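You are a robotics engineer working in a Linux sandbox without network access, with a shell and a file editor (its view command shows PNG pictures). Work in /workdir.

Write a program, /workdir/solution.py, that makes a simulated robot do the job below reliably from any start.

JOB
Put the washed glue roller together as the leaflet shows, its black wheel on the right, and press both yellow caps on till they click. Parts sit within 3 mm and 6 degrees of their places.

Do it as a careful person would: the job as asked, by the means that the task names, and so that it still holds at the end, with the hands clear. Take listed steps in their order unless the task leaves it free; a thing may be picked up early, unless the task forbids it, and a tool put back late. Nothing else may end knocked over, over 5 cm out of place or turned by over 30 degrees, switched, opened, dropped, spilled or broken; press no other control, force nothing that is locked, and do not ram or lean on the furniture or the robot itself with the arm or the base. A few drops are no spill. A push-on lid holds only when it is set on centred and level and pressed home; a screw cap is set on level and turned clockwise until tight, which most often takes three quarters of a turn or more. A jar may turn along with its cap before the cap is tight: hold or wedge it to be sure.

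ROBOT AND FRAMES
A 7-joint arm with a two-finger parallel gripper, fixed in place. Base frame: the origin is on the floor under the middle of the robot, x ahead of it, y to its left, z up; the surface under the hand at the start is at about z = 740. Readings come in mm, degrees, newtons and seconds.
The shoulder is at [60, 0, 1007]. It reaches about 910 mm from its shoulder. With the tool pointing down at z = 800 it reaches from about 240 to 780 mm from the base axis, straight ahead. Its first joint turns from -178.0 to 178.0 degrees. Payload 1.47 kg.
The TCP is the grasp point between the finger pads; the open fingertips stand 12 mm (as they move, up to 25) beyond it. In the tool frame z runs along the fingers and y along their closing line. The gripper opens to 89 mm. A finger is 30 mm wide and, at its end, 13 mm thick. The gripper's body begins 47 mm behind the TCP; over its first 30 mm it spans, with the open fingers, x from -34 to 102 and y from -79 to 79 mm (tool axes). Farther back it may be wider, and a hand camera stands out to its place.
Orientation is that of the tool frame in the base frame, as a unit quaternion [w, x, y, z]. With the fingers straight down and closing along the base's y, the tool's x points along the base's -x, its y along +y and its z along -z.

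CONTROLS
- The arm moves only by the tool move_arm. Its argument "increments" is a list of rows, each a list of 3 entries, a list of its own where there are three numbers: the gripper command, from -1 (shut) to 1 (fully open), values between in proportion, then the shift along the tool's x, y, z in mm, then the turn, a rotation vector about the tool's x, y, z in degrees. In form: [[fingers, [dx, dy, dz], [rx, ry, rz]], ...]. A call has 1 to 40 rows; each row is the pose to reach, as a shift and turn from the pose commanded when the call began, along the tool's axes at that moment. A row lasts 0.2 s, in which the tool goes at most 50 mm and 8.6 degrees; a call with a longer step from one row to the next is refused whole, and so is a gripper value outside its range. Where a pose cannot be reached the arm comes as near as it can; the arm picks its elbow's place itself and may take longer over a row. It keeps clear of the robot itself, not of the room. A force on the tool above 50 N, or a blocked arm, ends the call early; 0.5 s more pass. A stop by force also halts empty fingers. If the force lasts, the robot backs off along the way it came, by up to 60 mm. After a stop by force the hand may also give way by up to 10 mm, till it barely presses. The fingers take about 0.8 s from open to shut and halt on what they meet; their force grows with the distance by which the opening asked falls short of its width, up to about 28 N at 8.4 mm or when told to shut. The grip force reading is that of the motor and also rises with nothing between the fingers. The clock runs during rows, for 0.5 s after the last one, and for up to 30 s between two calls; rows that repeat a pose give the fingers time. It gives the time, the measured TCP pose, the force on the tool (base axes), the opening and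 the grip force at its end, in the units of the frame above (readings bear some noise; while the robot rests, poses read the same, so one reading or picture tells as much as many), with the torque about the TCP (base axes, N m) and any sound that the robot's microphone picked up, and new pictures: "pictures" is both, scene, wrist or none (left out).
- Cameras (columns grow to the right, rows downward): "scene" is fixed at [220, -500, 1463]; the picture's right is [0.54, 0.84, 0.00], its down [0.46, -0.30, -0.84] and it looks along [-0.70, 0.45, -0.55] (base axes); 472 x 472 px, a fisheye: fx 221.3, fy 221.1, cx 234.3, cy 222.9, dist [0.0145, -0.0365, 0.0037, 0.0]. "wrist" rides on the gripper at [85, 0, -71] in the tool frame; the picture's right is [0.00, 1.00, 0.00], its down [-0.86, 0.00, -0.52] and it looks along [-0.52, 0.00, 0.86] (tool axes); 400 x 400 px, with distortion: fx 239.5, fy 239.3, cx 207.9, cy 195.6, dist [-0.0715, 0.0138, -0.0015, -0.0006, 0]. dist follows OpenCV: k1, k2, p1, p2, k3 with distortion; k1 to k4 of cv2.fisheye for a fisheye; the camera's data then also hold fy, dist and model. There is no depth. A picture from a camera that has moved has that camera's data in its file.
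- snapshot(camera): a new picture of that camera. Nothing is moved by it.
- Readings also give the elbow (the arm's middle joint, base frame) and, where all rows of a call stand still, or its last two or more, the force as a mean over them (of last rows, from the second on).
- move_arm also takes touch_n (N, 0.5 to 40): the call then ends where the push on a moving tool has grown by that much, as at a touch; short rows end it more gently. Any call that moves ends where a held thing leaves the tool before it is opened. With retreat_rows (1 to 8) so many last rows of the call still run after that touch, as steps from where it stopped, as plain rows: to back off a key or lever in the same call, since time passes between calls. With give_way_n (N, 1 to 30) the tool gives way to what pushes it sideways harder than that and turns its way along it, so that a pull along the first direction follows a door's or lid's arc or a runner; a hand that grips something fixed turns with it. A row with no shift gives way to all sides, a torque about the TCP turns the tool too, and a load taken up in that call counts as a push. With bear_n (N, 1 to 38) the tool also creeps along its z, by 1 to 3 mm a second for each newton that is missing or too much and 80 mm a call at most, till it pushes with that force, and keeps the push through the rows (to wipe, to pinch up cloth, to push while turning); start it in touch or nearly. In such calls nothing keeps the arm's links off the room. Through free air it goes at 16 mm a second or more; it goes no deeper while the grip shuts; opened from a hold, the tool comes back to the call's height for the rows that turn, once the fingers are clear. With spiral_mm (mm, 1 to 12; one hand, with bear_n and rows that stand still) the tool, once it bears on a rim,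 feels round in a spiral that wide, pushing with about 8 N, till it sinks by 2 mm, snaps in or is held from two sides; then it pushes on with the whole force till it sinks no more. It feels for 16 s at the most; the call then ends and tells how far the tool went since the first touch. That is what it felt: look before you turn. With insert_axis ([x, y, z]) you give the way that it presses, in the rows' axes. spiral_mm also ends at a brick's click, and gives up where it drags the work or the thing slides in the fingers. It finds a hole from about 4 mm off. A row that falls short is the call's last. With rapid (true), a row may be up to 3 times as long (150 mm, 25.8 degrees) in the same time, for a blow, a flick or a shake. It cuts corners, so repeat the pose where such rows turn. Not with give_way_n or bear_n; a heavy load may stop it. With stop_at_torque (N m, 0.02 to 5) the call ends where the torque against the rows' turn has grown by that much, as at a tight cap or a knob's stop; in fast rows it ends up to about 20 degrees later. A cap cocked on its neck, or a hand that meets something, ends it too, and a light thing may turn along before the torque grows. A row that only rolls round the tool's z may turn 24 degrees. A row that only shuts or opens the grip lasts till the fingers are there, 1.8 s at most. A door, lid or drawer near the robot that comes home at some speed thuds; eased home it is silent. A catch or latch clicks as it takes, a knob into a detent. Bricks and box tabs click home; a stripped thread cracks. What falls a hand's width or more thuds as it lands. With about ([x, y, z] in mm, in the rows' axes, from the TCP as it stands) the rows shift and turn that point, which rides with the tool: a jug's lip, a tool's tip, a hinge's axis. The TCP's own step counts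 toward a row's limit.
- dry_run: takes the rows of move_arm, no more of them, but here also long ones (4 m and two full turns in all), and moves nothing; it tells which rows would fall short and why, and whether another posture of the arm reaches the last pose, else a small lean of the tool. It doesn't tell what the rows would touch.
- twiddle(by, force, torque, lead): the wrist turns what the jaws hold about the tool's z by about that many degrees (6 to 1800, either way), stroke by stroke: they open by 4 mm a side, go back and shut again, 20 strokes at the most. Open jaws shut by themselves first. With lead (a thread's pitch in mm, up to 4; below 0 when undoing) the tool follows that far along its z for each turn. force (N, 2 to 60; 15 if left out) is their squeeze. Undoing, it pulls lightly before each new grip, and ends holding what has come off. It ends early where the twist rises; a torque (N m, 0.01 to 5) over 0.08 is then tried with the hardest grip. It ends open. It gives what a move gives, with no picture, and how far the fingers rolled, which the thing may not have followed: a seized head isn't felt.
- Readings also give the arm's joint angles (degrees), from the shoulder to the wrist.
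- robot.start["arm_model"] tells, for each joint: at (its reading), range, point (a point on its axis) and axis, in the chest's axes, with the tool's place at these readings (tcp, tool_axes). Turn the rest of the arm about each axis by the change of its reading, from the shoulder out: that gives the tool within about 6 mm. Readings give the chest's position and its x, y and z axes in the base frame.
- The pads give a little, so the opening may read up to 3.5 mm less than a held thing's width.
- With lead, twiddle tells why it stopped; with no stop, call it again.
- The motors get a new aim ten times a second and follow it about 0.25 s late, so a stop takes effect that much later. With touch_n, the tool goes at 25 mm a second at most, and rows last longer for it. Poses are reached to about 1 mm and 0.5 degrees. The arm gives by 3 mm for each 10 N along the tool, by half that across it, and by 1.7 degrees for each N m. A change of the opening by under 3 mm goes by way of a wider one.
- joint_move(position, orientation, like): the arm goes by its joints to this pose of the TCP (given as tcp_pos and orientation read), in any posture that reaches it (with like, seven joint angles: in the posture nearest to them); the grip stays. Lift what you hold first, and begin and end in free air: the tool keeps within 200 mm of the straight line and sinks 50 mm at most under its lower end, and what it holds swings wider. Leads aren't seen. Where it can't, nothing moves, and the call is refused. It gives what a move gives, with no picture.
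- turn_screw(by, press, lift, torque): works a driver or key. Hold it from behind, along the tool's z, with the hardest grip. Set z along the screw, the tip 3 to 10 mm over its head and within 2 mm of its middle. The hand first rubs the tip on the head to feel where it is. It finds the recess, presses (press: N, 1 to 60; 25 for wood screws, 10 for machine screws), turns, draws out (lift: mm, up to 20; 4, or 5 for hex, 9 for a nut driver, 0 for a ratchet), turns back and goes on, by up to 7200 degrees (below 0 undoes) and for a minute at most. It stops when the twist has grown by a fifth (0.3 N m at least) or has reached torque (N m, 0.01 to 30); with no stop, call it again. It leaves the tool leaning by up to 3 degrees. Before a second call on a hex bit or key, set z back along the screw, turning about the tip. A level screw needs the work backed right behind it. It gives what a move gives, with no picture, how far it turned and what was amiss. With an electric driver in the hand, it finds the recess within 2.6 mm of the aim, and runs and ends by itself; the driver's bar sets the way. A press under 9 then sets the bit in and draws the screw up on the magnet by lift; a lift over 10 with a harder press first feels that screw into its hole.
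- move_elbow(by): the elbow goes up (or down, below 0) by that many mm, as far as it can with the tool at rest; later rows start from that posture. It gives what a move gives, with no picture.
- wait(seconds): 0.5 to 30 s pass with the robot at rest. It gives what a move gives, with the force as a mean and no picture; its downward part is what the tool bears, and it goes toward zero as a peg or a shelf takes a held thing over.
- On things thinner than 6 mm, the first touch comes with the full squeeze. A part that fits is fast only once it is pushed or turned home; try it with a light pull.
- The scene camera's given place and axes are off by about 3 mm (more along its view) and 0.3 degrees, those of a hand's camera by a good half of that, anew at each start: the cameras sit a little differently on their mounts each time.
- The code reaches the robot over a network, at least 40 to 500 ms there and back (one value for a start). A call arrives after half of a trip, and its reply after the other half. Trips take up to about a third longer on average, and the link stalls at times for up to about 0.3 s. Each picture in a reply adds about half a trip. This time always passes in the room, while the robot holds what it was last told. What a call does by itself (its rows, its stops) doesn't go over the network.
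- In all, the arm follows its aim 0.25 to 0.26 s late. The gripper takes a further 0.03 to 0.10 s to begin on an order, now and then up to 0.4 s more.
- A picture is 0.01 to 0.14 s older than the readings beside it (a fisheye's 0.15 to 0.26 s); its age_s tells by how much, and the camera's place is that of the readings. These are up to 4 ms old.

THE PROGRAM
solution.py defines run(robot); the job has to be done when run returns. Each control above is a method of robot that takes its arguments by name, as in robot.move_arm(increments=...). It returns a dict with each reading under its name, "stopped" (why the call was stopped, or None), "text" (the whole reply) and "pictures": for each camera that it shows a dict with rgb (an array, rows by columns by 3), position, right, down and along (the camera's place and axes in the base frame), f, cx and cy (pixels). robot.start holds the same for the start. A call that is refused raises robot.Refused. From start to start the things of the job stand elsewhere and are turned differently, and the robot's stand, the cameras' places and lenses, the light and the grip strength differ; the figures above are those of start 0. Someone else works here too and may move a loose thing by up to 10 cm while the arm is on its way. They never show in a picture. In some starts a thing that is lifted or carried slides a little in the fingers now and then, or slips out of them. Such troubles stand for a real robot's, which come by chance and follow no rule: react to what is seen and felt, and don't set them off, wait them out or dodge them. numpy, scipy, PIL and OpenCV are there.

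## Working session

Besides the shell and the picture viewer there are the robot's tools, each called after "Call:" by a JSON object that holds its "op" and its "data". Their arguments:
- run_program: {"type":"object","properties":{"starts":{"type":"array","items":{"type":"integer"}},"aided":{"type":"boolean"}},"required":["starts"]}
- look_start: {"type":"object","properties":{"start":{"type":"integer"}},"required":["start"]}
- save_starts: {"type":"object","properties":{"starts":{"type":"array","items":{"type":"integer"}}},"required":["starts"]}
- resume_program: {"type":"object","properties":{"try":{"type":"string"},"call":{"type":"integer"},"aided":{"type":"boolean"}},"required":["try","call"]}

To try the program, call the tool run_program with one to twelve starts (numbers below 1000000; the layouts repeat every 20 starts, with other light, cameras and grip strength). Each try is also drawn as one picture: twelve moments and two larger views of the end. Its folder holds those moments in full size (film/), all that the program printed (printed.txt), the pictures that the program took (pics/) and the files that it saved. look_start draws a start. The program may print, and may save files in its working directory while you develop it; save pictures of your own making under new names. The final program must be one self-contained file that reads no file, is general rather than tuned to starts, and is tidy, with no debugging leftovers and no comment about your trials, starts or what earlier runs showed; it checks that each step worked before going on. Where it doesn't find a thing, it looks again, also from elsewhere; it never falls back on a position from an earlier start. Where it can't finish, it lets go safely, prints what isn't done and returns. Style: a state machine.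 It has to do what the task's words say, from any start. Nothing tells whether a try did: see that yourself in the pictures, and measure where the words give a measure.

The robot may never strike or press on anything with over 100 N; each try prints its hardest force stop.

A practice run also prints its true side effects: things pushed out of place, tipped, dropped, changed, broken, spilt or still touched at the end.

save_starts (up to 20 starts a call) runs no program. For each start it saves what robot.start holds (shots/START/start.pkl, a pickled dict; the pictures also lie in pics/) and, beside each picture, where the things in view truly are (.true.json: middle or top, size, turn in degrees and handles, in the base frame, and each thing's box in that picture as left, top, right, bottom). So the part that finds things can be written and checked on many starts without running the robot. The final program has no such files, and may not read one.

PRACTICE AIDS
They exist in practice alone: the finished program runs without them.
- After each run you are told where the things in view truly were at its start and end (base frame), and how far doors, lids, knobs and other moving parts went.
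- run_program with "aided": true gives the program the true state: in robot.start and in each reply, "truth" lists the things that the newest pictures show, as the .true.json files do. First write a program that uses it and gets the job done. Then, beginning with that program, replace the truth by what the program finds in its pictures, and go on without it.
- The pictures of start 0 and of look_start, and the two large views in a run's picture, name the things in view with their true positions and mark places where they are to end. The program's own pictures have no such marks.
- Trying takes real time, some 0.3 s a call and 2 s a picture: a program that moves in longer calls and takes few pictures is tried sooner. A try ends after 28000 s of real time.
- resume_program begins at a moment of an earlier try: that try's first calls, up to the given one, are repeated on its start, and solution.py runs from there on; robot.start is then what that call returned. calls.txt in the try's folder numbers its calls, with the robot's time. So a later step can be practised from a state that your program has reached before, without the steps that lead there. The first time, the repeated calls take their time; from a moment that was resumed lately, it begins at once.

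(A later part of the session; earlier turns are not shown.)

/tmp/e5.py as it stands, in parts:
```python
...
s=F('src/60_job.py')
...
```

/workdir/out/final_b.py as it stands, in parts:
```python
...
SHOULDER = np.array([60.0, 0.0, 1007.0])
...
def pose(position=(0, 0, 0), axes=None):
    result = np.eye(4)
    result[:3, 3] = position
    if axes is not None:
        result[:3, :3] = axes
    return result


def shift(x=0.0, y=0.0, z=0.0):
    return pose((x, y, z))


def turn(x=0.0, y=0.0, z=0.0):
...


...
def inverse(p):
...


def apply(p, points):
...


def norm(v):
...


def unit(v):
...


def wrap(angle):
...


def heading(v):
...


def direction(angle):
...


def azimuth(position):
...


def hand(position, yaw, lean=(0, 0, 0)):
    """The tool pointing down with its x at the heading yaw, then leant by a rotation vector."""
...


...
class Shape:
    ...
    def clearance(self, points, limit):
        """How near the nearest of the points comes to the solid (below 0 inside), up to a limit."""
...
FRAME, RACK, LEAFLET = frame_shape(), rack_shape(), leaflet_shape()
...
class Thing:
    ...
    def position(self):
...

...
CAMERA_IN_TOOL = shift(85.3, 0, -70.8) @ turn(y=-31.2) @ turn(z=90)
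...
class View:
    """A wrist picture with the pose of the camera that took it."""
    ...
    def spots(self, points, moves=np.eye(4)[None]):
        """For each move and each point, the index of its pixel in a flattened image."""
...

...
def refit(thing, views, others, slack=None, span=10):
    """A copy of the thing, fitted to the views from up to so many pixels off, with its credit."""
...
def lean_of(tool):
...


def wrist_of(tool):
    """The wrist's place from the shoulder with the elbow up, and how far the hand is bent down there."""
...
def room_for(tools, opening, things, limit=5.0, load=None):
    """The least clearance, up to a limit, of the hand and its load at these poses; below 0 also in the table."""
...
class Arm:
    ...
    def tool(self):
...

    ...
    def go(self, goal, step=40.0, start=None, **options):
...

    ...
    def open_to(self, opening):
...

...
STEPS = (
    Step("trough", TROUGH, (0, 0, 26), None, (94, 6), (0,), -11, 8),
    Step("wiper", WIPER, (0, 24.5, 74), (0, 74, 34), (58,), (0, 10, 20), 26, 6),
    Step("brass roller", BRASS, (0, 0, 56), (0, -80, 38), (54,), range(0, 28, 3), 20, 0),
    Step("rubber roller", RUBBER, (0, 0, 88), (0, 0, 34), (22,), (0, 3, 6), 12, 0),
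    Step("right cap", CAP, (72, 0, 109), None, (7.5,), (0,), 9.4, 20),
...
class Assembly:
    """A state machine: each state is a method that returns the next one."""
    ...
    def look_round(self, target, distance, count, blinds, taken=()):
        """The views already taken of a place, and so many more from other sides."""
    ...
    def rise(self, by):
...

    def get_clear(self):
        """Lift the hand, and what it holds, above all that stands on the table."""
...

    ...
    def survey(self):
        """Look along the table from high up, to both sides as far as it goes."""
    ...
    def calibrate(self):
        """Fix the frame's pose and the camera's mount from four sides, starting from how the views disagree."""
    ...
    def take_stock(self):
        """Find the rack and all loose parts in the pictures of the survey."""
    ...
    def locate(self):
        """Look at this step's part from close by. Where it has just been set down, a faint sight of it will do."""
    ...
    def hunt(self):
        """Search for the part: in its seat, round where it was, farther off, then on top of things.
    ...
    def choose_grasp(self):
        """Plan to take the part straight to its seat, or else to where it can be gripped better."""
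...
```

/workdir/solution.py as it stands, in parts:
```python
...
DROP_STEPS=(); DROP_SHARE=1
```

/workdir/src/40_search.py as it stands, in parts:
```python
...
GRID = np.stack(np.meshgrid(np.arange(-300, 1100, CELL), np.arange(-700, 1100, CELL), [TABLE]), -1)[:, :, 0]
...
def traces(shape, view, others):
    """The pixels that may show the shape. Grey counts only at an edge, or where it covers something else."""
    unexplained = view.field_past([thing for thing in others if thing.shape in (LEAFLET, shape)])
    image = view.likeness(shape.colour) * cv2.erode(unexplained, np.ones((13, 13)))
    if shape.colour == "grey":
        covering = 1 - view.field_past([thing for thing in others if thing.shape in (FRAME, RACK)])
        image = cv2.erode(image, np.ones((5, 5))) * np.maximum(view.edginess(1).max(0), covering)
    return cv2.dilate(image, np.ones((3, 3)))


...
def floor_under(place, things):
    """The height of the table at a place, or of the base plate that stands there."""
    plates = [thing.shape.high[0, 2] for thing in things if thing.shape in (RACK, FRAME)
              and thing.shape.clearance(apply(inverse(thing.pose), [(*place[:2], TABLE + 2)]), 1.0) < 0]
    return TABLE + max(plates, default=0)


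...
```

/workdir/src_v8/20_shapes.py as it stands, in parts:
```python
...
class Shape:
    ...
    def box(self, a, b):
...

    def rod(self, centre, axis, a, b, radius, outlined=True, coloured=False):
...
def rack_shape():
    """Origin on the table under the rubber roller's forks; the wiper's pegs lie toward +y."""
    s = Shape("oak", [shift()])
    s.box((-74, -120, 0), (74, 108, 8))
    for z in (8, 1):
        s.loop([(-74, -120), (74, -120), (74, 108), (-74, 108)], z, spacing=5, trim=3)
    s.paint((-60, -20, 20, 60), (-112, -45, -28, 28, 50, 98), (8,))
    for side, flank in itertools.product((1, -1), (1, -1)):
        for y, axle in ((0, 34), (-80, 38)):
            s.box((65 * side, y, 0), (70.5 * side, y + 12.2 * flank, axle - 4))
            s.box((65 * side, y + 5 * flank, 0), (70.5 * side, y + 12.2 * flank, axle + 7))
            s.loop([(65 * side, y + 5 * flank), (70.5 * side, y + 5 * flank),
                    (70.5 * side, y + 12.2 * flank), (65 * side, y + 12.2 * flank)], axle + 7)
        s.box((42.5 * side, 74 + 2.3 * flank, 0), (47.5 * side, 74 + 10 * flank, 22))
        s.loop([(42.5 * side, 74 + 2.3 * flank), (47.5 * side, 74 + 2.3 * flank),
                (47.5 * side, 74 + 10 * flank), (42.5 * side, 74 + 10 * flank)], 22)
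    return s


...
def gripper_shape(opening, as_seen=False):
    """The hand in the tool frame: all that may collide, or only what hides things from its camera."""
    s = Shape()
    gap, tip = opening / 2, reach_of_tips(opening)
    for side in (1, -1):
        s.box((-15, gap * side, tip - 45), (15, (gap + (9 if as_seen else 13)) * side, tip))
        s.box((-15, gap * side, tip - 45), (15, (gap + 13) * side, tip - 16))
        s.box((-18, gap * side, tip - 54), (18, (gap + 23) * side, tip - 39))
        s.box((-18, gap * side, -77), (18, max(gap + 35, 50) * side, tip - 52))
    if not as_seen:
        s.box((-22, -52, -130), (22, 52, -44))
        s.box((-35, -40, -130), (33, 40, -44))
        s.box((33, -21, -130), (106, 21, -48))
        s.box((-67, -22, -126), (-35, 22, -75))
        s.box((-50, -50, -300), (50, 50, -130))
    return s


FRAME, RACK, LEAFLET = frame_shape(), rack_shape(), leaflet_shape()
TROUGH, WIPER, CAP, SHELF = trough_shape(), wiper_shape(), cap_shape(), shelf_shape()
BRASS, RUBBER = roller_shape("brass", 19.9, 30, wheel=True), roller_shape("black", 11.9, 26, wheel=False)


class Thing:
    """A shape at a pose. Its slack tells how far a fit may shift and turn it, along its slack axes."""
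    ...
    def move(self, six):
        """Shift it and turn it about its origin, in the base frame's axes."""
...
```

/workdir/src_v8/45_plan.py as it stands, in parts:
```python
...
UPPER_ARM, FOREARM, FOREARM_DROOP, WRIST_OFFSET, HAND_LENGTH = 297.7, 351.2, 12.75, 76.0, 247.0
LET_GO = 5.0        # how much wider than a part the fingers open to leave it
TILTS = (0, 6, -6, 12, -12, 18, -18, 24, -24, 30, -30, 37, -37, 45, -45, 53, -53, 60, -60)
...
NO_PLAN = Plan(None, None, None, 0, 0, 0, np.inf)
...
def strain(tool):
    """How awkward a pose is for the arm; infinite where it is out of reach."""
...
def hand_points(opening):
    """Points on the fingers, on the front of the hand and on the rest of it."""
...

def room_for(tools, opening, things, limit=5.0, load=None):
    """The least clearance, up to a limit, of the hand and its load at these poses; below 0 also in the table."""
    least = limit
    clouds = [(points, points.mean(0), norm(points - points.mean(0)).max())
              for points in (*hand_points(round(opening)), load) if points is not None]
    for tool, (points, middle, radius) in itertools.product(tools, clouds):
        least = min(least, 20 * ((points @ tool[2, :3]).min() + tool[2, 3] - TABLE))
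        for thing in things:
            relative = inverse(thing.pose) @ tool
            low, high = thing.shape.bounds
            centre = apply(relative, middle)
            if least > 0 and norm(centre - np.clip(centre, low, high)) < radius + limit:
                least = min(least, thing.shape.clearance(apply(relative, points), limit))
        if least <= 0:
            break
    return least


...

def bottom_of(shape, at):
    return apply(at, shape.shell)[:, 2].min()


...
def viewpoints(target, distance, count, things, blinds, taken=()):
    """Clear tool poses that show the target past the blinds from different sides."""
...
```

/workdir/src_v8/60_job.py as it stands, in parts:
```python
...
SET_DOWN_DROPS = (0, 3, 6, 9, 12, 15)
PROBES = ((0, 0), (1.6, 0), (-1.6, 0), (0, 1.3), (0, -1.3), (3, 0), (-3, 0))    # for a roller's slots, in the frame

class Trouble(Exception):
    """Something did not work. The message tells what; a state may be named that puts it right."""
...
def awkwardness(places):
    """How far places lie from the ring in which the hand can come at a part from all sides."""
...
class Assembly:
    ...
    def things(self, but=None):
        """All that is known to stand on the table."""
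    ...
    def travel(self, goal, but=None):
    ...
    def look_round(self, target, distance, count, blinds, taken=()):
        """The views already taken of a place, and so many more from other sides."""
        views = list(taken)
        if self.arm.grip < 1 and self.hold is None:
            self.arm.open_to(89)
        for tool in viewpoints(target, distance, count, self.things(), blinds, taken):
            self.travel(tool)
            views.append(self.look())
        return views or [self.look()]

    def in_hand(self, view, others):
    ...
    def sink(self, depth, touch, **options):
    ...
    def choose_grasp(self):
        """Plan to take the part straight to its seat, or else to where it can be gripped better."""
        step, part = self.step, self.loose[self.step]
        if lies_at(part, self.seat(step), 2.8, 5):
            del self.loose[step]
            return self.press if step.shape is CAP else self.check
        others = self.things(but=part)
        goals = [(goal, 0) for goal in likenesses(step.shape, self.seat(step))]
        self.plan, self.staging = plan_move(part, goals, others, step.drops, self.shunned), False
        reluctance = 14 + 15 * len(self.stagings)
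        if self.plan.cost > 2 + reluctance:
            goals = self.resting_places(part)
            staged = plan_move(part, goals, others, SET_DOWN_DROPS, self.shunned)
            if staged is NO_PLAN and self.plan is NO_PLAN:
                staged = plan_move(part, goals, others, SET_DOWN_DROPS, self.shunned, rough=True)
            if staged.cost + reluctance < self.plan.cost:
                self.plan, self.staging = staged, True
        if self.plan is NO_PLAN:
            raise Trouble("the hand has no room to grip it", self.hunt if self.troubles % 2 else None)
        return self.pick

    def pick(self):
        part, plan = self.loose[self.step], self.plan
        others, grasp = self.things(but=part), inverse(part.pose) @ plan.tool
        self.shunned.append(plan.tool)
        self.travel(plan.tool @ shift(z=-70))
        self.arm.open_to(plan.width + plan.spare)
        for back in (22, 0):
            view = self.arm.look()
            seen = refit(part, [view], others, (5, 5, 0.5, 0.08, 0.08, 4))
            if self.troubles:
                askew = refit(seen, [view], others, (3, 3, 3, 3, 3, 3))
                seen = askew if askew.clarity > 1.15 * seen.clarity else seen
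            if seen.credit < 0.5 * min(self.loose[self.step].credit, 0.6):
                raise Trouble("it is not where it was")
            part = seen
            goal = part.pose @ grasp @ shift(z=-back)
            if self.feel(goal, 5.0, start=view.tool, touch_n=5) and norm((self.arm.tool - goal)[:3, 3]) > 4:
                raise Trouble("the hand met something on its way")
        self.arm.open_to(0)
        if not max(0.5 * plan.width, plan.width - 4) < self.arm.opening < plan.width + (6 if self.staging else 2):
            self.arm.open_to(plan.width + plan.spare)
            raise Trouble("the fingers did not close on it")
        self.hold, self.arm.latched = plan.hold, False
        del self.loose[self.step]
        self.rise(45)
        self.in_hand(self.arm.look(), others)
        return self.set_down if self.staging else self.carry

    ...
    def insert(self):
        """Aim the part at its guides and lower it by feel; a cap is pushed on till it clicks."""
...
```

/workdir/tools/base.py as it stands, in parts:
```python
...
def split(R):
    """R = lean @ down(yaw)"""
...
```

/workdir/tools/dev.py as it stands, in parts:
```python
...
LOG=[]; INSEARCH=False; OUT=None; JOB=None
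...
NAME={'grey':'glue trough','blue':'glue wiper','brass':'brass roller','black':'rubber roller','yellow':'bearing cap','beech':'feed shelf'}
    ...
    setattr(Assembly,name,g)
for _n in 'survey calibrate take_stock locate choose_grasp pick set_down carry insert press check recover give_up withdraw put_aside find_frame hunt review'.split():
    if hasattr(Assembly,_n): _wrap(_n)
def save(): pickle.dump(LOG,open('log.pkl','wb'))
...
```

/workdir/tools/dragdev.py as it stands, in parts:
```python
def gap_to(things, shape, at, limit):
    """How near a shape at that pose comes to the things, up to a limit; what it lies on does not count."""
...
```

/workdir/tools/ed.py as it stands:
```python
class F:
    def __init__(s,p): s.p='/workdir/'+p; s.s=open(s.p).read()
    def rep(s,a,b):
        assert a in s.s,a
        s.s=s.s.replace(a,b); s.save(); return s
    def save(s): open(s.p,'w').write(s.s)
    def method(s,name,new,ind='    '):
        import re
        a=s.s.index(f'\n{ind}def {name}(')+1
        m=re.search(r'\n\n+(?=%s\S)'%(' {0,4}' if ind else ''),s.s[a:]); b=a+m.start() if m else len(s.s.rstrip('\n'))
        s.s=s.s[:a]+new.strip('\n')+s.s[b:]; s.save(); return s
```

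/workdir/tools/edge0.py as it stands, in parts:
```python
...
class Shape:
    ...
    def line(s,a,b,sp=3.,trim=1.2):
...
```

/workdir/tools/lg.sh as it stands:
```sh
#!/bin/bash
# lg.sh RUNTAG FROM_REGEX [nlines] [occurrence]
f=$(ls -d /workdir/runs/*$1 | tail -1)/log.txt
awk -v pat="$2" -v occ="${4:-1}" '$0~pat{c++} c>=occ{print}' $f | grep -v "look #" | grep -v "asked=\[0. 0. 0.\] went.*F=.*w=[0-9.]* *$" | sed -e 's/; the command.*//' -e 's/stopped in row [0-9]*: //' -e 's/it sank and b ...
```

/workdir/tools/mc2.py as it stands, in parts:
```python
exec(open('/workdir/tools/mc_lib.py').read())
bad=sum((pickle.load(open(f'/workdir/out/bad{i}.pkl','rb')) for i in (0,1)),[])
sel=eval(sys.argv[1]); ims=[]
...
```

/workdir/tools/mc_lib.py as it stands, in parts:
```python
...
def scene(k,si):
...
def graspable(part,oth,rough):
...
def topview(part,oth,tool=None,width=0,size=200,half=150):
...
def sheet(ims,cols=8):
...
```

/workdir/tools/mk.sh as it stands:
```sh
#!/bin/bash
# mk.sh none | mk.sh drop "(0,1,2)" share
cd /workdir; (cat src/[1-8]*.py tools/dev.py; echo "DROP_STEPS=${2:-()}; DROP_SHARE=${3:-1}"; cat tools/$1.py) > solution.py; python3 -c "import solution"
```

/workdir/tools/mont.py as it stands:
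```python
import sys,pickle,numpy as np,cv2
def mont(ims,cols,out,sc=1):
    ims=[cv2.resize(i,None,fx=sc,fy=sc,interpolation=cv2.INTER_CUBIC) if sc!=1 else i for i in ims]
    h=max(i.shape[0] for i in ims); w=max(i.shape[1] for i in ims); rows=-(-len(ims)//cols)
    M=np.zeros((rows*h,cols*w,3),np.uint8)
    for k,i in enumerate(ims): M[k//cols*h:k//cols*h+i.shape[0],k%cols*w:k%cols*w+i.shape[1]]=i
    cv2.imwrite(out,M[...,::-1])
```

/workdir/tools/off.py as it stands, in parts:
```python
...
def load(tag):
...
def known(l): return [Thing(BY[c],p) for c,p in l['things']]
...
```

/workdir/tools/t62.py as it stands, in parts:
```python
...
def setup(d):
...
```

```bash
cd /workdir; export OMP_NUM_THREADS=1 OPENBLAS_NUM_THREADS=1; cat >> tools/off.py <<'EOF'
def picviews(d,mount=None):
    import json
    out={}; mount=np.zeros(6) if mount is None else mount
    for f in sorted(glob.glob(d+'/pics/*wrist.png')):
        j=json.load(open(f[:-3]+'json')); j['rgb']=cv2.imread(f)[:,:,::-1].copy()
        ax=Rotation.from_matrix(np.c_[j['right'],j['down'],j['along']]).as_matrix()
        out[int(f[-13:-10])]=View(j,(pose(j['position'],ax)@inverse(CAMERA_IN_TOOL))[:3,3],89,mount)
    return out
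EOF
cat > tools/t68.py <<'EOF'
exec(open('/workdir/tools/t62.py').read().split("if __name__")[0])
L,n,m,th,tr=setup('/workdir/runs/039_start241'); th=known(L[m]); le=[t for t in th if t.shape is LEAFLET and t.position[1]>0][0]
print(le.position)
for k,v in picviews('/workdir/runs/038_start241',L[m]['mount']).items():
    r=refit(le,[v],[],(8,8,.3,.08,.08,2),span=10)
    hand_room=room_for([v.tool],89,[le],99)
    if r.seen>25 and r.support>0.5 or hand_room<40: print(k,r.seen,round(r.support,2),(r.position-le.position).round(1),v.tool[:3,3].round(),round(lean_of(v.tool)),'room89',round(hand_room))
EOF
python3 tools/t68.py; tools/lg.sh 039_start241 'locate .wiper' 28 1
```

```text
[567.68 204.44 740.15]
0 75 0.97 [ 2.   0.1 -0. ] [ 455.   99. 1036.] 0 room89 99
6 128 0.73 [-1.3 -0.8  0.1] [ 527.  117. 1126.] 31 room89 99
8 74 0.91 [ 0.7  1.  -0. ] [ 423.  319. 1127.] 31 room89 99
11 29 1.0 [4.  0.8 0. ] [ 240.  446. 1126.] 31 room89 99
13 70 0.9 [3.  2.4 0. ] [ 536. -105. 1121.] 31 room89 99
21 37 0.94 [ 2.2  2.3 -0. ] [428.  65. 920.] 0 room89 99
23 34 1.0 [ 0.1 -1.3  0. ] [463.  99. 921.] 0 room89 99
28 40 1.0 [ 5.  -3.8  0. ] [399. 118. 921.] 0 room89 99
52 28 1.0 [0.5 0.4 0. ] [429. 101. 903.] 12 room89 99
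54 28 1.0 [ 3.  -0.4  0. ] [430. 102. 888.] 13 room89 99
56 28 1.0 [1.8 0.6 0. ] [428. 101. 889.] 13 room89 99
59 28 1.0 [ 3.4 -0.5  0. ] [429. 102. 888.] 13 room89 99
61 28 1.0 [2.1 0.1 0. ] [429. 102. 888.] 13 room89 99
63 26 1.0 [ 2.3 -0.3  0. ] [429. 101. 875.] 13 room89 99
81 27 1.0 [ 1.9 -1.6  0. ] [455.  99. 880.] 0 room89 93
208 0 0.0 [0. 0. 0.] [ 507. -229.  808.] 53 room89 3
210 0 0.0 [0. 0. 0.] [ 486. -264.  781.] 53 room89 36
220 0 0.0 [0. 0. 0.] [478. 106. 909.] 37 room89 36
222 0 0.0 [0. 0. 0.] [478. 106. 894.] 37 room89 27
230 41 1.0 [ 5.9 -4.8  0. ] [491. 102. 950.] 0 room89 97
232 31 1.0 [ 7.9 -5.9  0. ] [453. 142. 948.] 0 room89 99
234 36 1.0 [ 6.6 -4.3  0. ] [480. 101. 927.] 0 room89 95
236 29 1.0 [ 9.7 -7.2  0. ] [455. 128. 928.] 0 room89 99
256 27 1.0 [ 8.7 -0.6  0. ] [438.  65. 902.] 0 room89 99
270 45 1.0 [8.5 5.3 0. ] [443.  75. 911.] 0 room89 99
273 26 0.96 [9.3 1.1 0. ] [431. 127. 911.] 0 room89 99
306 32 1.0 [ 6.8 -5.2  0. ] [456.  97. 942.] 0 room89 99
308 31 1.0 [ 8.  -7.1  0. ] [429. 124. 943.] 0 room89 99
310 32 1.0 [ 6.  -3.3  0. ] [525. 415. 884.] 1 room89 64
313 35 1.0 [ 7.9 -3.9  0. ] [475. 430. 884.] 0 room89 99
319 11 1.0 [ 4.9 -0.7  0. ] [492. 398. 794.] 0 room89 33
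339 29 1.0 [ 6.1 -3.8  0. ] [468.  22. 963.] 0 room89 99
341 28 1.0 [ 6.7 -4.3  0. ] [446.  52. 961.] 0 room89 99
343 40 1.0 [ 4.5 -1.9 -0. ] [552. 340. 883.] 1 room89 25
345 49 1.0 [ 8.5 -4.7  0. ] [503. 364. 887.] 0 room89 81
353 20 1.0 [ 5.4 -7.6 -0. ] [517. 327. 793.] 0 room89 20
357 22 1.0 [6.6 1.4 0. ] [517. 327. 816.] 0 room89 32
366 35 1.0 [ 6.3 -2.2 -0. ] [512. 256. 884.] 0 room89 54
369 44 0.98 [ 9.2 -0.3  0. ] [465. 283. 885.] 0 room89 99
375 10 0.56 [ 3.8 -0.3  0. ] [474. 248. 792.] 0 room89 39
395 39 1.0 [ 7.9 -7.6  0. ] [411. 193. 962.] 0 room89 99
402 30 1.0 [10.8 -0.4  0. ] [417. 339. 880.] 1 room89 99
== locate [wiper] t=108.5 cpu=17 mem=313
 inspect #24 [485.9 -142.5 766.7] up=[0.03 -0.41 0.91] sup=0.43 cr=0.10 cl=0.25 x=0.61 TRUE ([458.0, -143.0, 765.0], 51)
== hunt [wiper] t=118.1 cpu=18 mem=313
 fit blue [23, 24] moved=[0. 0. 0. 0. 0. 0.] sup=0.00/0 cr=0.00 cl=0.00 x=0.00
 fit blue [23, 24] moved=[0. 0. 0. 0. 0. 0.] sup=0.00/0 cr=0.00 cl=0.00 x=0.00
 search blue -> [459.1 -142.8 766.1] up=[-0. 0.74 0.67] sup=0.98 cr=0.95 cl=0.65 x=0.94 3s
 inspect #26 [459. -142.9 766.] up=[-0. 0.74 0.67] sup=0.89 cr=0.86 cl=0.60 x=0.88 TRUE ([458.0, -143.0, 765.0], 51)
== review [wiper] t=128.6 cpu=22 mem=321
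 fit brass [25, 23, 26, 24] moved=[0.2 -2.1 -0.2 0. 0. -0.3] sup=0.89/690 cr=0.57 cl=0.40 x=0.86
 fit black [26, 25, 24, 23] moved=[0.3 -2.5 -0.1 0. 0. -0.2] sup=0.84/721 cr=0.82 cl=0.48 x=0.84
== choose_grasp [wiper] t=128.6 cpu=22 mem=332
 misfit 249.5 mm 48.0 deg [5.1 -244.7 -48.3]
 plan w=32+20 lean=24/24 drop=0 cost=9.9 staging=False at=[455. -144. 799.] goalup=[-0. 0. 1.]
== pick [wiper] t=128.6 cpu=22 mem=332
 fit blue [27] moved=[-0.1 0.1 -0. -0. -0.1 -0.] sup=0.79/221 cr=0.74 cl=0.53 x=0.95
 mv t=137.3 {touch_n: 5} asked=[20.2 4.7 -43.6] went=[21.4 4.8 -44.] F=[0.2, -0.4, 0.4] w=52.1 
 fit blue [28] moved=[0.6 -0. -0. 0. 0. 0.] sup=0.72/185 cr=0.67 cl=0.51 x=0.93
 mv t=139.2 {touch_n: 5} asked=[8.2 1.6 -20.1] went=[6.8 1. -20.1] F=[1.1, 0.1, -0.2] w=52.1 
 mv t=143.5 {give_way_n: 3, touch_n: 20} asked=[0. 0. 45.] went=[-0.1 1.1 44.8] F=[0.3, -0.6, -0.1] w=32.0 lift=-4.0 
 hand #29 [0.2 0.5 -0.1 0.9 0.1 0.4] sup=0.85 cl=0.60
== carry [wiper] t=143.5 cpu=23 mem=352
== insert [wiper] t=148.3 cpu=23 mem=352
 hand #30 [0.2 0.4 -0.2 -0.8 -0. 0.1] sup=0.94 cl=0.64
 fit red [30] moved=[-0.2 0.2 0.4 -0. 0. -0.1] sup=0.87/561 cr=0.84 cl=0.48 x=0.74
 mv t=150.0 {touch_n: 8} asked=[-0.8 0.9 -13.7] went=[-0.9 -0.8 -13.8] F=[0.5, 0.9, 0.6] w=32.0 lift=61.6 
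 hand #31 [0.2 0.1 -0.3 -0.8 0. 0.2] sup=0.92 cl=0.65
 fit red [31] moved=[0. -0.3 0. -0.1 0. -0.] sup=0.92/455 cr=0.88 cl=0.50 x=0.84
 mv t=152.9 {touch_n: 3} asked=[0. 0. -12.] went=[-0.3 1.6 -10.7] F=[1.4, -0.1, -0.5] w=32.0 lift=50.8 
```

```bash
cd /workdir; export OMP_NUM_THREADS=1 OPENBLAS_NUM_THREADS=1; cat > tools/t69.py <<'EOF'
exec(open('/workdir/tools/t62.py').read().split("if __name__")[0])
L,n,m,th,tr=setup('/workdir/runs/039_start241'); th=known(L[m]); le=[t for t in th if t.shape is LEAFLET and t.position[1]>0][0]
def gap(tool,le):
    w=wrist_of(tool)[0]+SHOULDER
    return LEAFLET.clearance(apply(inverse(le.pose),[w]),300),w
for k,v in picviews('/workdir/runs/038_start241',L[m]['mount']).items():
    if 81<k<232: g,w=gap(v.tool,le); print(k,v.tool[:3,3].round(),round(lean_of(v.tool)),'wrist',w.round(),round(g),'hand',round(room_for([v.tool],40,[le],99))) if g<260 or k>190 else 0
res=[]
for d in sorted(glob.glob('/workdir/runs/03[1-7]*')):
    if not glob.glob(d+'/log.pkl'): continue
    for i,l in enumerate(pickle.load(open(d+'/log.pkl','rb'))):
        p=l['pic']; ax=Rotation.from_matrix(np.c_[p['right'],p['down'],p['along']]).as_matrix(); tool=pose(p['position'],ax)@inverse(CAMERA_IN_TOOL)
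        for t in known(l):
            if t.shape is LEAFLET: res.append((round(gap(tool,t)[0]),round(room_for([tool],l['opening'],[t],99)),d[-12:],i,round(lean_of(tool))))
print(sorted(res)[:15]); print(sorted(res,key=lambda r:r[1])[:15])
EOF
python3 tools/t69.py
```

```text
197 [ 494. -323.  878.] 0 wrist [ 432. -276. 1125.] 300 hand 99
202 [ 498. -268.  876.] 0 wrist [ 434. -229. 1123.] 300 hand 99
208 [ 507. -229.  808.] 53 wrist [ 548.  -66. 1004.] 149 hand 3
210 [ 486. -264.  781.] 53 wrist [ 528. -103.  979.] 171 hand 36
215 [ 477. -278.  813.] 53 wrist [ 518. -115. 1009.] 197 hand 60
220 [478. 106. 909.] 37 wrist [ 565.  120. 1152.] 212 hand 36
222 [478. 106. 894.] 37 wrist [ 567.  117. 1137.] 200 hand 27
230 [491. 102. 950.] 0 wrist [ 416.   84. 1197.] 300 hand 97
[(44, 13, '032_start141', 54, 46), (67, 30, '032_start141', 58, 46), (74, 65, '032_start141', 57, 46), (74, 66, '032_start141', 59, 46), (84, 30, '032_start141', 56, 48), (85, 17, '032_start141', 55, 46), (115, 66, '032_start141', 67, 46), (117, 66, '032_start141', 65, 46), (126, 21, '032_start141', 60, 46), (142, 57, '037_start172', 55, 6), (144, 58, '037_start152', 52, 6), (149, 99, '032_start141', 61, 46), (151, 58, '037_start152', 53, 6), (161, 99, '032_start141', 71, 46), (161, 99, '032_start141', 73, 46)]
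[(224, 3, '032_start231', 57, 24), (174, 3, '037_start168', 60, 0), (222, 4, '032_start151', 52, 24), (245, 8, '037_start171', 99, 53), (234, 9, '032_start151', 53, 24), (235, 9, '032_start231', 58, 24), (184, 9, '037_start168', 61, 0), (245, 9, '037_start171', 98, 53), (44, 13, '032_start141', 54, 46), (209, 14, '037_start170', 64, 24), (257, 15, '037_start168', 57, 16), (85, 17, '032_start141', 55, 46), (259, 17, '037_start166', 57, 46), (278, 17, '037_start170', 62, 31), (225, 19, '037_start170', 65, 24)]
```

```bash
cd /workdir; export OMP_NUM_THREADS=1 OPENBLAS_NUM_THREADS=1; cat tools/skip.py; cat tools/drop.py; cat > /tmp/e.py <<'EOF'
import sys; sys.path.insert(0,'/workdir/tools')
from ed import F
f=F('src/20_shapes.py')
f.rep('''    s.box((-74, -120, 0), (74, 108, 8))
''','''    s.box((-74, -120, 0), (74, 108, 6.5))       # thinner than it is, as fingertips may come down on it
''')
f.rep('''        s.box((-50, -50, -300), (50, 50, -130))
''','''        s.rod((0, 0, 0), 2, -310, -130, 60)
''')
f.rep('''wheel=False)

''','''wheel=False)
PLATES = {FRAME: 12.0, RACK: 8.0}       # the heights of their base plates

''')
f=F('src/40_search.py')
f.rep('''    plates = [thing.shape.high[0, 2] for thing in things if thing.shape in (RACK, FRAME)
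''','''    plates = [PLATES[thing.shape] for thing in things if thing.shape in PLATES
''')
f.rep("if thing.shape in (FRAME, RACK)])","if thing.shape in PLATES])")
f=F('src/45_plan.py')
f.rep('''LET_GO = 5.0 ''','''WRIST_RADIUS = 70.0
LET_GO = 5.0 ''')
f.rep('''    """The least clearance, up to a limit, of the hand and its load at these poses; below 0 also in the table."""
    least = limit
''','''    """The least clearance, up to a limit, of wrist, hand and load at these poses; below 0 also in the table."""
    wrists = SHOULDER + [wrist_of(tool)[0] for tool in tools]
    least = gap_to([t for t in things if t.shape is LEAFLET], wrists, limit + WRIST_RADIUS) - WRIST_RADIUS
''')
f.rep('''def room_for(''','''def gap_to(things, points, limit):
    """How near the points come to the things, up to a limit."""
    return min((thing.shape.clearance(apply(inverse(thing.pose), points), limit) for thing in things), default=limit)


def room_for(''')
f.rep('''def bottom_of(''','''def fingertip_poses(spots, things):
    """The poses in which the shut fingertips have room to bear on one of the spots, the easiest first."""
    tips, options = hand_points(0)[0], []
    leans = [0 * Z] + [lean * direction(side) for lean in (15, 30, 45, 58) for side in range(0, 360, 20)]
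    for lean, yaw in itertools.product(leans, range(0, 360, 45)):
        turned = apply(hand((0, 0, 0), yaw, lean), tips)
        lowest = turned[turned[:, 2] < turned[:, 2].min() + 1].mean(0)
        for i, spot in enumerate(spots):
            tool = hand(spot - lowest, yaw, lean)
            cost = 2 * bool(i) + (norm(lean) / 25) ** 2 + strain(tool)
            room = room_for([tool @ shift(z=-back) for back in (0, 20, 45)], 0, things) if cost < np.inf else 0
            if room > 1.5 and strain(tool @ shift(z=-45)) < np.inf:
                options.append((cost - room, tool))
    return [tool for _, tool in sorted(options, key=lambda option: option[0])]


def plan_drag(part, things, pulls):
    """Where to bear on a part's top, and which of the pulls then draws it into the open; None if none does."""
    points = apply(shift(z=2) @ part.pose, part.shape.shell)
    top = points[points[:, 2] > points[:, 2].max() - 2] - 2 * Z
    middle = top.mean(0)
    ends = top[[pick((top - middle) @ axis) for axis in part.pose[:3, :3].T if abs(axis[2]) < 0.7
                for pick in (np.argmin, np.argmax)]]
    tools = fingertip_poses([middle, *(0.4 * middle + 0.6 * ends)], things)
    least = min(0, gap_to(things, points, 1.0)) - 0.5
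    for pull in sorted(pulls, key=lambda p: awkwardness(middle + p) / 4 - gap_to(things, points + p, 40.0)):
        stages = np.linspace(pull / 6, pull, 6)
        for tool in tools[:40] if all(gap_to(things, points + stage, 1.0) > least for stage in stages) else ():
            if strain(shift(*pull) @ tool) < np.inf and room_for([shift(*s) @ tool for s in stages], 0, things) > 1.5:
                return tool, pull
    return None


def bottom_of(''')
f=F('src/60_job.py')
f.rep('''        if self.arm.grip < 1 and self.hold is None:
            self.arm.open_to(89)
        for tool in viewpoints(target, distance, count, self.things(), blinds, taken):
            self.travel(tool)
''','''        for tool in viewpoints(target, distance, count, self.things(), blinds, taken):
            self.travel(tool)
            if self.arm.grip < 1 and self.hold is None:
                self.arm.open_to(89)
''')
f.rep('''        self.travel(plan.tool @ shift(z=-70))
        self.arm.open_to(plan.width + plan.spare)
''','''        self.arm.open_to(plan.width + plan.spare)
        self.travel(plan.tool @ shift(z=-70))
''')
f.rep('''        if self.plan is NO_PLAN:
            raise Trouble("the hand has no room to grip it", self.hunt if self.troubles % 2 else None)
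        return self.pick
''','''        return self.drag if self.plan is NO_PLAN else self.pick

    def drag(self):
        """Draw a part that cannot be gripped into the open, the shut fingertips bearing on its top."""
        part = self.loose[self.step]
        pulls = [DRAG * direction(angle) for angle in range(0, 360, 20)]
        pulls = [pull for pull in pulls if self.table[norm(GRID - part.position - 2 * pull) < 40].all()]
        drag = plan_drag(part, self.things(but=part), pulls)
        if drag is None:
            raise Trouble("the hand has no room to grip it", self.hunt if self.troubles % 2 else None)
        tool, pull = drag
        self.arm.open_to(0)
        self.travel(shift(z=6) @ tool @ shift(z=-45))
        self.move(shift(z=6) @ tool, 5.0, touch_n=3)
        self.sink(14, 2)
        self.arm.go(shift(*pull) @ self.arm.tool, 3.0, bear_n=4, insert_axis=(-Z @ tool[:3, :3]).tolist())
        self.loose[self.step] = Thing(part.shape, shift(*pull) @ part.pose)
        raise Trouble("it had to be drawn into the open")
''')
f.rep('''PROBES = (''','''DRAG = 55.0                     # how far a part is drawn into the open at a time
PROBES = (''')
EOF
python3 /tmp/e.py
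cat > tools/mc3.py <<'EOF'
exec(open('/workdir/tools/mc_lib.py').read())
bad=sum((pickle.load(open(f'/workdir/out/bad{i}.pkl','rb')) for i in (0,1)),[])
sel=eval(sys.argv[1]); ims=[]; c=[0,0,0,0]
for k,si,r,p in [(0,4,1,shift(275,703,740)@turn(z=-32)@CAP.rests[1])]*(4 in sel)+[b for b in bad if b[1] in sel][:47]:
    fr,src,oth=scene(k,si); part=Thing(src.shape,p); t0=time.time(); c[0]+=1
    if graspable(part,oth,False): c[3]+=1; continue
    t0=time.time(); d=plan_drag(part,oth,[55*direction(a) for a in range(0,360,20)]); dt=time.time()-t0
    im=topview(part,oth,d and d[0],0)
    if d:
        c[1]+=1; end=Thing(part.shape,shift(*d[1])@p); g=graspable(end,oth,False); c[2]+=bool(g)
        v=apply(turn(z=90-azimuth(part.position)),end.position-part.position)*200/300
        cv2.line(im,(100,100),(int(100+v[0]),int(100-v[1])),(0,255,255) if g else (255,0,0),2)
        cv2.putText(im,f'lean {lean_of(d[0]):.0f} {dt:.0f}s',(2,192),0,.4,(255,255,255),1)
    ims.append(im)
print(sel,'n, drag, then graspable, directly',c); sheet(ims) if ims else 0
EOF
python3 tools/mc3.py "(0,1,2,3,6)"; cp out/a.png out/b.png;  python3 tools/mc3.py "(4,5)"
```

```text
# ---- practice only: do only the listed steps
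_ts=Assembly.take_stock
def _t(self):
    r=_ts(self)
    if not self.done:
        self.done=[s for k,s in enumerate(STEPS) if k not in DROP_STEPS]
        self.seated=lambda: [Thing(s.shape,self.seat(s)) for k,s in enumerate(STEPS) if k in DROP_STEPS and s in self.done]
    return r
Assembly.take_stock=_t


# ---- practice only: let parts fall during the carry, to exercise the recovery
import zlib
DROPS=None
_carry=Assembly.carry
def _c(self):
    global DROPS
    k=STEPS.index(self.step)
    if DROPS is None:
        g=np.random.default_rng(zlib.crc32(self.frame.pose.tobytes())); DROPS=set(g.choice(DROP_STEPS[1:],DROP_STEPS[0],replace=False).tolist()); say('  WILL DROP',DROPS)
    if k in DROPS:
        DROPS.discard(k); rng=np.random.default_rng(zlib.crc32(self.frame.pose.tobytes())+k)
        goal=shift(z=max(self.step.gates[0]+12,TABLE+HEADROOM-10-bottom_of(self.step.shape,self.plan.goal)))@self.plan.goal@inverse(self.hold)
        stops=route(self.arm.tool,goal,self.arm.opening,self.things(),apply(self.hold,self.step.shape.shell))
        rows=[]; a=self.arm.tool
        for b in stops: rows+=way(a,b,40.,self.arm.reading['joint angles'][6]); a=b
        j=int(rng.integers(0,max(1,int(len(rows)*DROP_SHARE)))); say(f'  DROP at row {j}/{len(rows)}',rows[j][:3,3].round())
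        start=self.arm.tool
        if j: self.arm.follow(start,rows[:j]); start=rows[j-1]
        self.arm.grip=(self.arm.opening+12)/44.5-1; self.arm.follow(start,rows[j:j+2]); self.arm.open_to(0); self.check_hold()
    return _carry(self)
Assembly.carry=_c
(0, 1, 2, 3, 6) n, drag, then graspable, directly [47, 4, 3, 43]
(4, 5) n, drag, then graspable, directly [44, 36, 34, 0]
```

View /workdir/out/b.png

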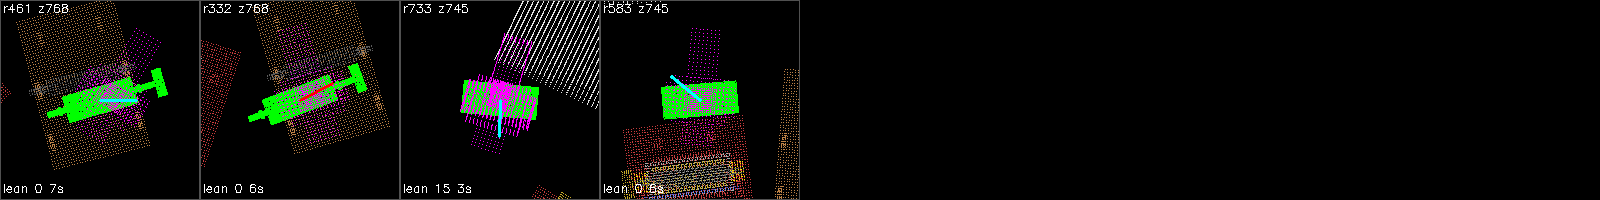

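```bash
cd /workdir; cat > tools/from.py <<'EOF'


# ---- practice only: steps before DROP_STEPS[0] are done; stop after DROP_STEPS[-1]
_cal=Assembly.calibrate
def _c(self):
    if not self.done: self.done=list(STEPS[:DROP_STEPS[0]])
    return _cal(self)
Assembly.calibrate=_c
_chk=Assembly.check
def _k(self):
    r=_chk(self)
    return self.withdraw if len(self.done)>DROP_STEPS[-1] else r
Assembly.check=_k
EOF
sed -i "s/find_frame hunt review'/find_frame hunt review drag'/" tools/dev.py
tools/mk.sh from "(4,5)" 1; sed -n 100,135p runs/038_start241/calls.txt | tr '\n' ';'
```

```text
100 170.6 s move_arm;101 172.1 s move_arm;102 174.7 s move_arm;103 175.8 s move_arm;104 175.8 s snapshot;105 179.2 s move_arm;106 179.3 s snapshot;107 182.9 s move_arm;108 184.0 s move_arm;109 185.6 s move_arm;110 185.6 s snapshot;111 188.6 s move_arm;112 188.6 s snapshot;113 190.6 s move_arm;114 192.1 s move_arm;115 194.1 s move_arm;116 198.4 s move_arm;117 200.4 s move_arm;118 202.5 s move_arm;119 203.4 s move_arm;120 203.5 s snapshot;121 206.7 s move_arm;122 206.7 s snapshot;123 211.3 s move_arm;124 211.3 s snapshot;125 214.7 s move_arm;126 214.8 s snapshot;127 221.3 s move_arm;128 222.5 s move_arm;129 224.0 s move_arm;130 224.1 s snapshot;131 227.0 s move_arm;132 227.1 s snapshot;133 229.0 s move_arm;134 230.6 s move_arm;135 233.2 s move_arm;
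```

Call:
{"op": "resume_program", "data": {"try": "038_start240", "call": 208, "aided": true}}

```text
start 240: the program crashed; ended at 391 s after 0 calls; force stops 0; side effects: gr cap0 is still touched; picture: runs/040_start240/film.png
truly, at the start (base frame, mm): roller frame middle [237.0, 458.0, 793.0], turned -79.0 degrees; glue trough middle [17.0, 522.0, 754.0], turned -16.0 degrees; glue wiper middle [451.0, 324.0, 774.0], turned -45.0 degrees; brass roller middle [348.0, 208.0, 778.0], turned -45.0 degrees; rubber roller middle [399.0, 271.0, 774.0], turned -45.0 degrees; feed shelf middle [104.0, 681.0, 745.0], turned 80.0 degrees; bearing cap middle [209.0, 727.0, 750.0], turned -132.0 degrees; bearing cap middle [219.0, 644.0, 750.0], turned 38.0 degrees; roller leaflet middle [485.0, 595.0, 873.0], turned -45.0 degrees
truly, at the end (base frame, mm): roller frame middle [237.0, 458.0, 793.0], turned -79.0 degrees; glue trough middle [250.0, 461.0, 766.0], turned 101.0 degrees; glue wiper middle [275.0, 465.0, 814.0], turned -79.0 degrees; brass roller middle [252.0, 452.0, 796.0], turned -80.0 degrees; rubber roller middle [251.0, 460.0, 828.0], turned 101.0 degrees; feed shelf middle [104.0, 681.0, 745.0], turned 80.0 degrees; bearing cap middle [263.0, 390.0, 850.0], turned 102.0 degrees; bearing cap middle [219.0, 644.0, 750.0], turned 38.0 degrees; roller leaflet middle [485.0, 595.0, 873.0], turned -45.0 degrees
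Traceback (most recent call last):
  File "solution.py", line 2029, in run
    JOB=Assembly(robot)
  File "solution.py", line 1400, in __init__
    self.ahead = azimuth(self.arm.tool[:3, 3])
                         ^^^^^^^^^^^^^
  File "solution.py", line 1313, in tool
    w, x, y, z = self.reading["orientation"]
                 ~~~~~~~~~~~~^^^^^^^^^^^^^^^
KeyError: 'orientation'
```

```bash
cd /workdir; cat > tools/dragtest.py <<'EOF'


# ---- practice only: drag trials
import zlib
_plan_drag=plan_drag; _poses=fingertip_poses
def run(robot):
    global JOB,plan_drag,fingertip_poses
    J=JOB=Assembly(robot)
    try:
        J.survey(); J.calibrate(); J.take_stock(); J.seated=lambda:[]
        rng=np.random.default_rng(zlib.crc32(J.frame.pose.tobytes()))
        for k in DROP_STEPS:
            J.done=[s for i,s in enumerate(STEPS) if i!=k]
            for trial in range(int(DROP_SHARE)):
                try:
                    J.troubles=1; st=J.locate()
                    if st==J.hunt: J.hunt()
                    part=J.loose[J.step]
                    if trial%2==1 and part.shape is CAP:
                        J.choose_grasp(); J.pick(); J.rise(25); J.hold=None; J.arm.open_to(60); J.loose[J.step]=part; J.get_clear(); st=J.locate()
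                        if st==J.hunt: J.hunt()
                        part=J.loose[J.step]
                    want=rng.choice([15,30,45,45,58]); chosen=[]
                    def fingertip_poses(spots,things):
                        t=[t for t in _poses(spots[:1],things) if abs(lean_of(t)-want)<2]; t=[t[i] for i in rng.permutation(len(t))]; return t
                    def plan_drag(part,things,pulls):
                        d=_plan_drag(part,things,[pulls[i] for i in rng.permutation(len(pulls))[:6]]); chosen.append(d); return d
                    try: J.drag()
                    except Trouble as e: msg=str(e)
                    J.get_clear(); J.look_round(J.loose[J.step].position,240,1,[])
                    tr=[t for t in LOG[-1]['truth'] if t['name']==NAME[part.shape.colour]]
                    if chosen and chosen[0] and tr:
                        tool,pull=chosen[0]; t=min(tr,key=lambda t:norm(part.position+pull/2-t['centre'])); mv=t['centre']-part.position
                        print(part.shape.colour,'up',part.pose[2,:3].round(),'lean',round(lean_of(tool)),'rel',round(wrap(heading(-tool[:3,2])-heading(pull))),'tip',np.abs(tool[2,:2]).round(1),'along',round(mv@unit(pull)),'aside',round(abs(np.cross(mv,unit(pull))[2])),'tilt',t['tilt'],'' if 'drawn' in msg else msg)
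                    else: print('none',msg)
                except Trouble as e: print('trouble',e); J.hold=None; J.get_clear(); J.loose.setdefault(J.step,part)
    finally: save()
EOF
tools/mk.sh dragtest "(4,5,6)" 4
```

```text
(no output)
```

Call:
{"op": "run_program", "data": {"starts": [184,185], "aided": true}}

```text
start 184: the program crashed; ended at 23 s after 13 calls; force stops 0; side effects: none; picture: runs/041_start184/film.png
truly, at the start (base frame, mm): roller frame middle [428.0, 66.0, 793.0], turned -83.0 degrees; glue trough middle [369.0, 325.0, 754.0], turned 163.0 degrees; glue wiper middle [498.0, -190.0, 774.0], turned -90.0 degrees; brass roller middle [344.0, -199.0, 778.0], turned -90.0 degrees; rubber roller middle [424.0, -190.0, 774.0], turned -90.0 degrees; feed shelf middle [513.0, 362.0, 745.0], turned -117.0 degrees; bearing cap middle [473.0, 265.0, 750.0], turned 29.0 degrees; bearing cap middle [539.0, 215.0, 750.0], turned 27.0 degrees; roller leaflet middle [705.0, 17.0, 873.0], turned -96.0 degrees
truly, at the end (base frame, mm): roller frame middle [428.0, 66.0, 793.0], turned -83.0 degrees; glue trough middle [369.0, 325.0, 754.0], turned 163.0 degrees; glue wiper middle [498.0, -190.0, 774.0], turned -90.0 degrees; brass roller middle [344.0, -199.0, 778.0], turned -90.0 degrees; rubber roller middle [424.0, -190.0, 774.0], turned -90.0 degrees; feed shelf middle [513.0, 362.0, 745.0], turned -117.0 degrees; bearing cap middle [473.0, 265.0, 750.0], turned 29.0 degrees; bearing cap middle [539.0, 215.0, 750.0], turned 27.0 degrees; letter o block middle [398.0, -509.0, 757.0], turned -90.0 degrees; metal spacer middle [462.0, -509.0, 755.0], turned -90.0 degrees; letter w block middle [334.0, -509.0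, 757.0], turned -88.0 degrees; letter a block middle [398.0, -565.0, 757.0], turned -90.0 degrees; letter f block middle [462.0, -565.0, 757.0], turned -89.0 degrees; letter e block middle [334.0, -565.0, 757.0], turned -87.0 degrees
Traceback (most recent call last):
  File "solution.py", line 2042, in run
    J.survey(); J.calibrate(); J.take_stock(); J.seated=lambda:[]
                ~~~~~~~~~~~^^
  File "solution.py", line 2017, in g
    try: r=f(self)
           ~^^^^^^
  File "solution.py", line 1654, in calibrate
    views = self.look_round(self.frame.position + 50 * Z, 235, 4, self.leaflets)
  File "solution.py", line 1539, in look_round
    self.travel(tool)
    ~~~~~~~~~~~^^^^^^
  File "solution.py", line 1524, in travel
    stops = route(self.arm.tool, goal, self.arm.opening, self.things(but), load)
  File "solution.py", line 1294, in route
    room = min(room, max(1, 5 * room_for(legs, opening, things, 4.0, load)))
                                ~~~~~~~~^^^^^^^^^^^^^^^^^^^^^^^^^^^^^^^^^^
  File "solution.py", line 1051, in room_for
    wrists = SHOULDER + [wrist_of(tool)[0] for tool in tools]
             ~~~~~~~~~^~~~~~~~~~~~~~~~~~~~~~~~~~~~~~~~~~~~~~~
ValueError: operands could not be broadcast together with shapes (3,) (0,)

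start 185: the program crashed; ended at 23 s after 16 calls; force stops 0; side effects: none; picture: runs/041_start185/film.png
truly, at the start (base frame, mm): roller frame middle [389.0, -26.0, 793.0], turned -97.0 degrees; glue trough middle [336.0, 273.0, 754.0], turned 69.0 degrees; glue wiper middle [498.0, -240.0, 774.0], turned -90.0 degrees; brass roller middle [344.0, -249.0, 778.0], turned -90.0 degrees; rubber roller middle [424.0, -240.0, 774.0], turned -90.0 degrees; feed shelf middle [507.0, 288.0, 745.0], turned -85.0 degrees; bearing cap middle [439.0, 217.0, 750.0], turned -69.0 degrees; bearing cap middle [467.0, 143.0, 750.0], turned -132.0 degrees; roller leaflet middle [686.0, 55.0, 873.0], turned -93.0 degrees
truly, at the end (base frame, mm): roller frame middle [389.0, -26.0, 793.0], turned -97.0 degrees; glue trough middle [336.0, 273.0, 754.0], turned 69.0 degrees; glue wiper middle [498.0, -240.0, 774.0], turned -90.0 degrees; brass roller middle [344.0, -249.0, 778.0], turned -90.0 degrees; rubber roller middle [424.0, -240.0, 774.0], turned -90.0 degrees; feed shelf middle [507.0, 288.0, 745.0], turned -85.0 degrees; bearing cap middle [439.0, 217.0, 750.0], turned -69.0 degrees; bearing cap middle [467.0, 143.0, 750.0], turned -132.0 degrees; letter w block middle [334.0, -559.0, 757.0], turned -88.0 degrees; letter o block middle [398.0, -559.0, 757.0], turned -90.0 degrees; letter e block middle [334.0, -615.0, 757.0], turned -87.0 degrees; letter a block middle [398.0, -615.0, 757.0], turned -90.0 degrees; letter e block middle [334.0, -671.0, 757.0], turned -94.0 degrees; metal spacer middle [462.0, -559.0, 755.0], turned -90.0 degrees
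Traceback (most recent call last):
  File "solution.py", line 2042, in run
    J.survey(); J.calibrate(); J.take_stock(); J.seated=lambda:[]
                ~~~~~~~~~~~^^
  File "solution.py", line 2017, in g
    try: r=f(self)
           ~^^^^^^
  File "solution.py", line 1654, in calibrate
    views = self.look_round(self.frame.position + 50 * Z, 235, 4, self.leaflets)
  File "solution.py", line 1539, in look_round
    self.travel(tool)
    ~~~~~~~~~~~^^^^^^
  File "solution.py", line 1524, in travel
    stops = route(self.arm.tool, goal, self.arm.opening, self.things(but), load)
  File "solution.py", line 1294, in route
    room = min(room, max(1, 5 * room_for(legs, opening, things, 4.0, load)))
                                ~~~~~~~~^^^^^^^^^^^^^^^^^^^^^^^^^^^^^^^^^^
  File "solution.py", line 1051, in room_for
    wrists = SHOULDER + [wrist_of(tool)[0] for tool in tools]
             ~~~~~~~~~^~~~~~~~~~~~~~~~~~~~~~~~~~~~~~~~~~~~~~~
ValueError: operands could not be broadcast together with shapes (3,) (0,)
```

```bash
cd /workdir; python3 - <<'EOF'
import sys; sys.path.insert(0,'/workdir/tools')
from ed import F
F('src/45_plan.py').rep("wrists = SHOULDER + [wrist_of(tool)[0] for tool in tools]","wrists = SHOULDER + np.reshape([wrist_of(tool)[0] for tool in tools], (-1, 3))")
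EOF
tools/mk.sh dragtest "(4,5,6)" 4; python3 -c "
import solution as s, numpy as np
print(s.room_for([],89,[s.Thing(s.LEAFLET,np.eye(4))]))"
```

```text
5.0
```

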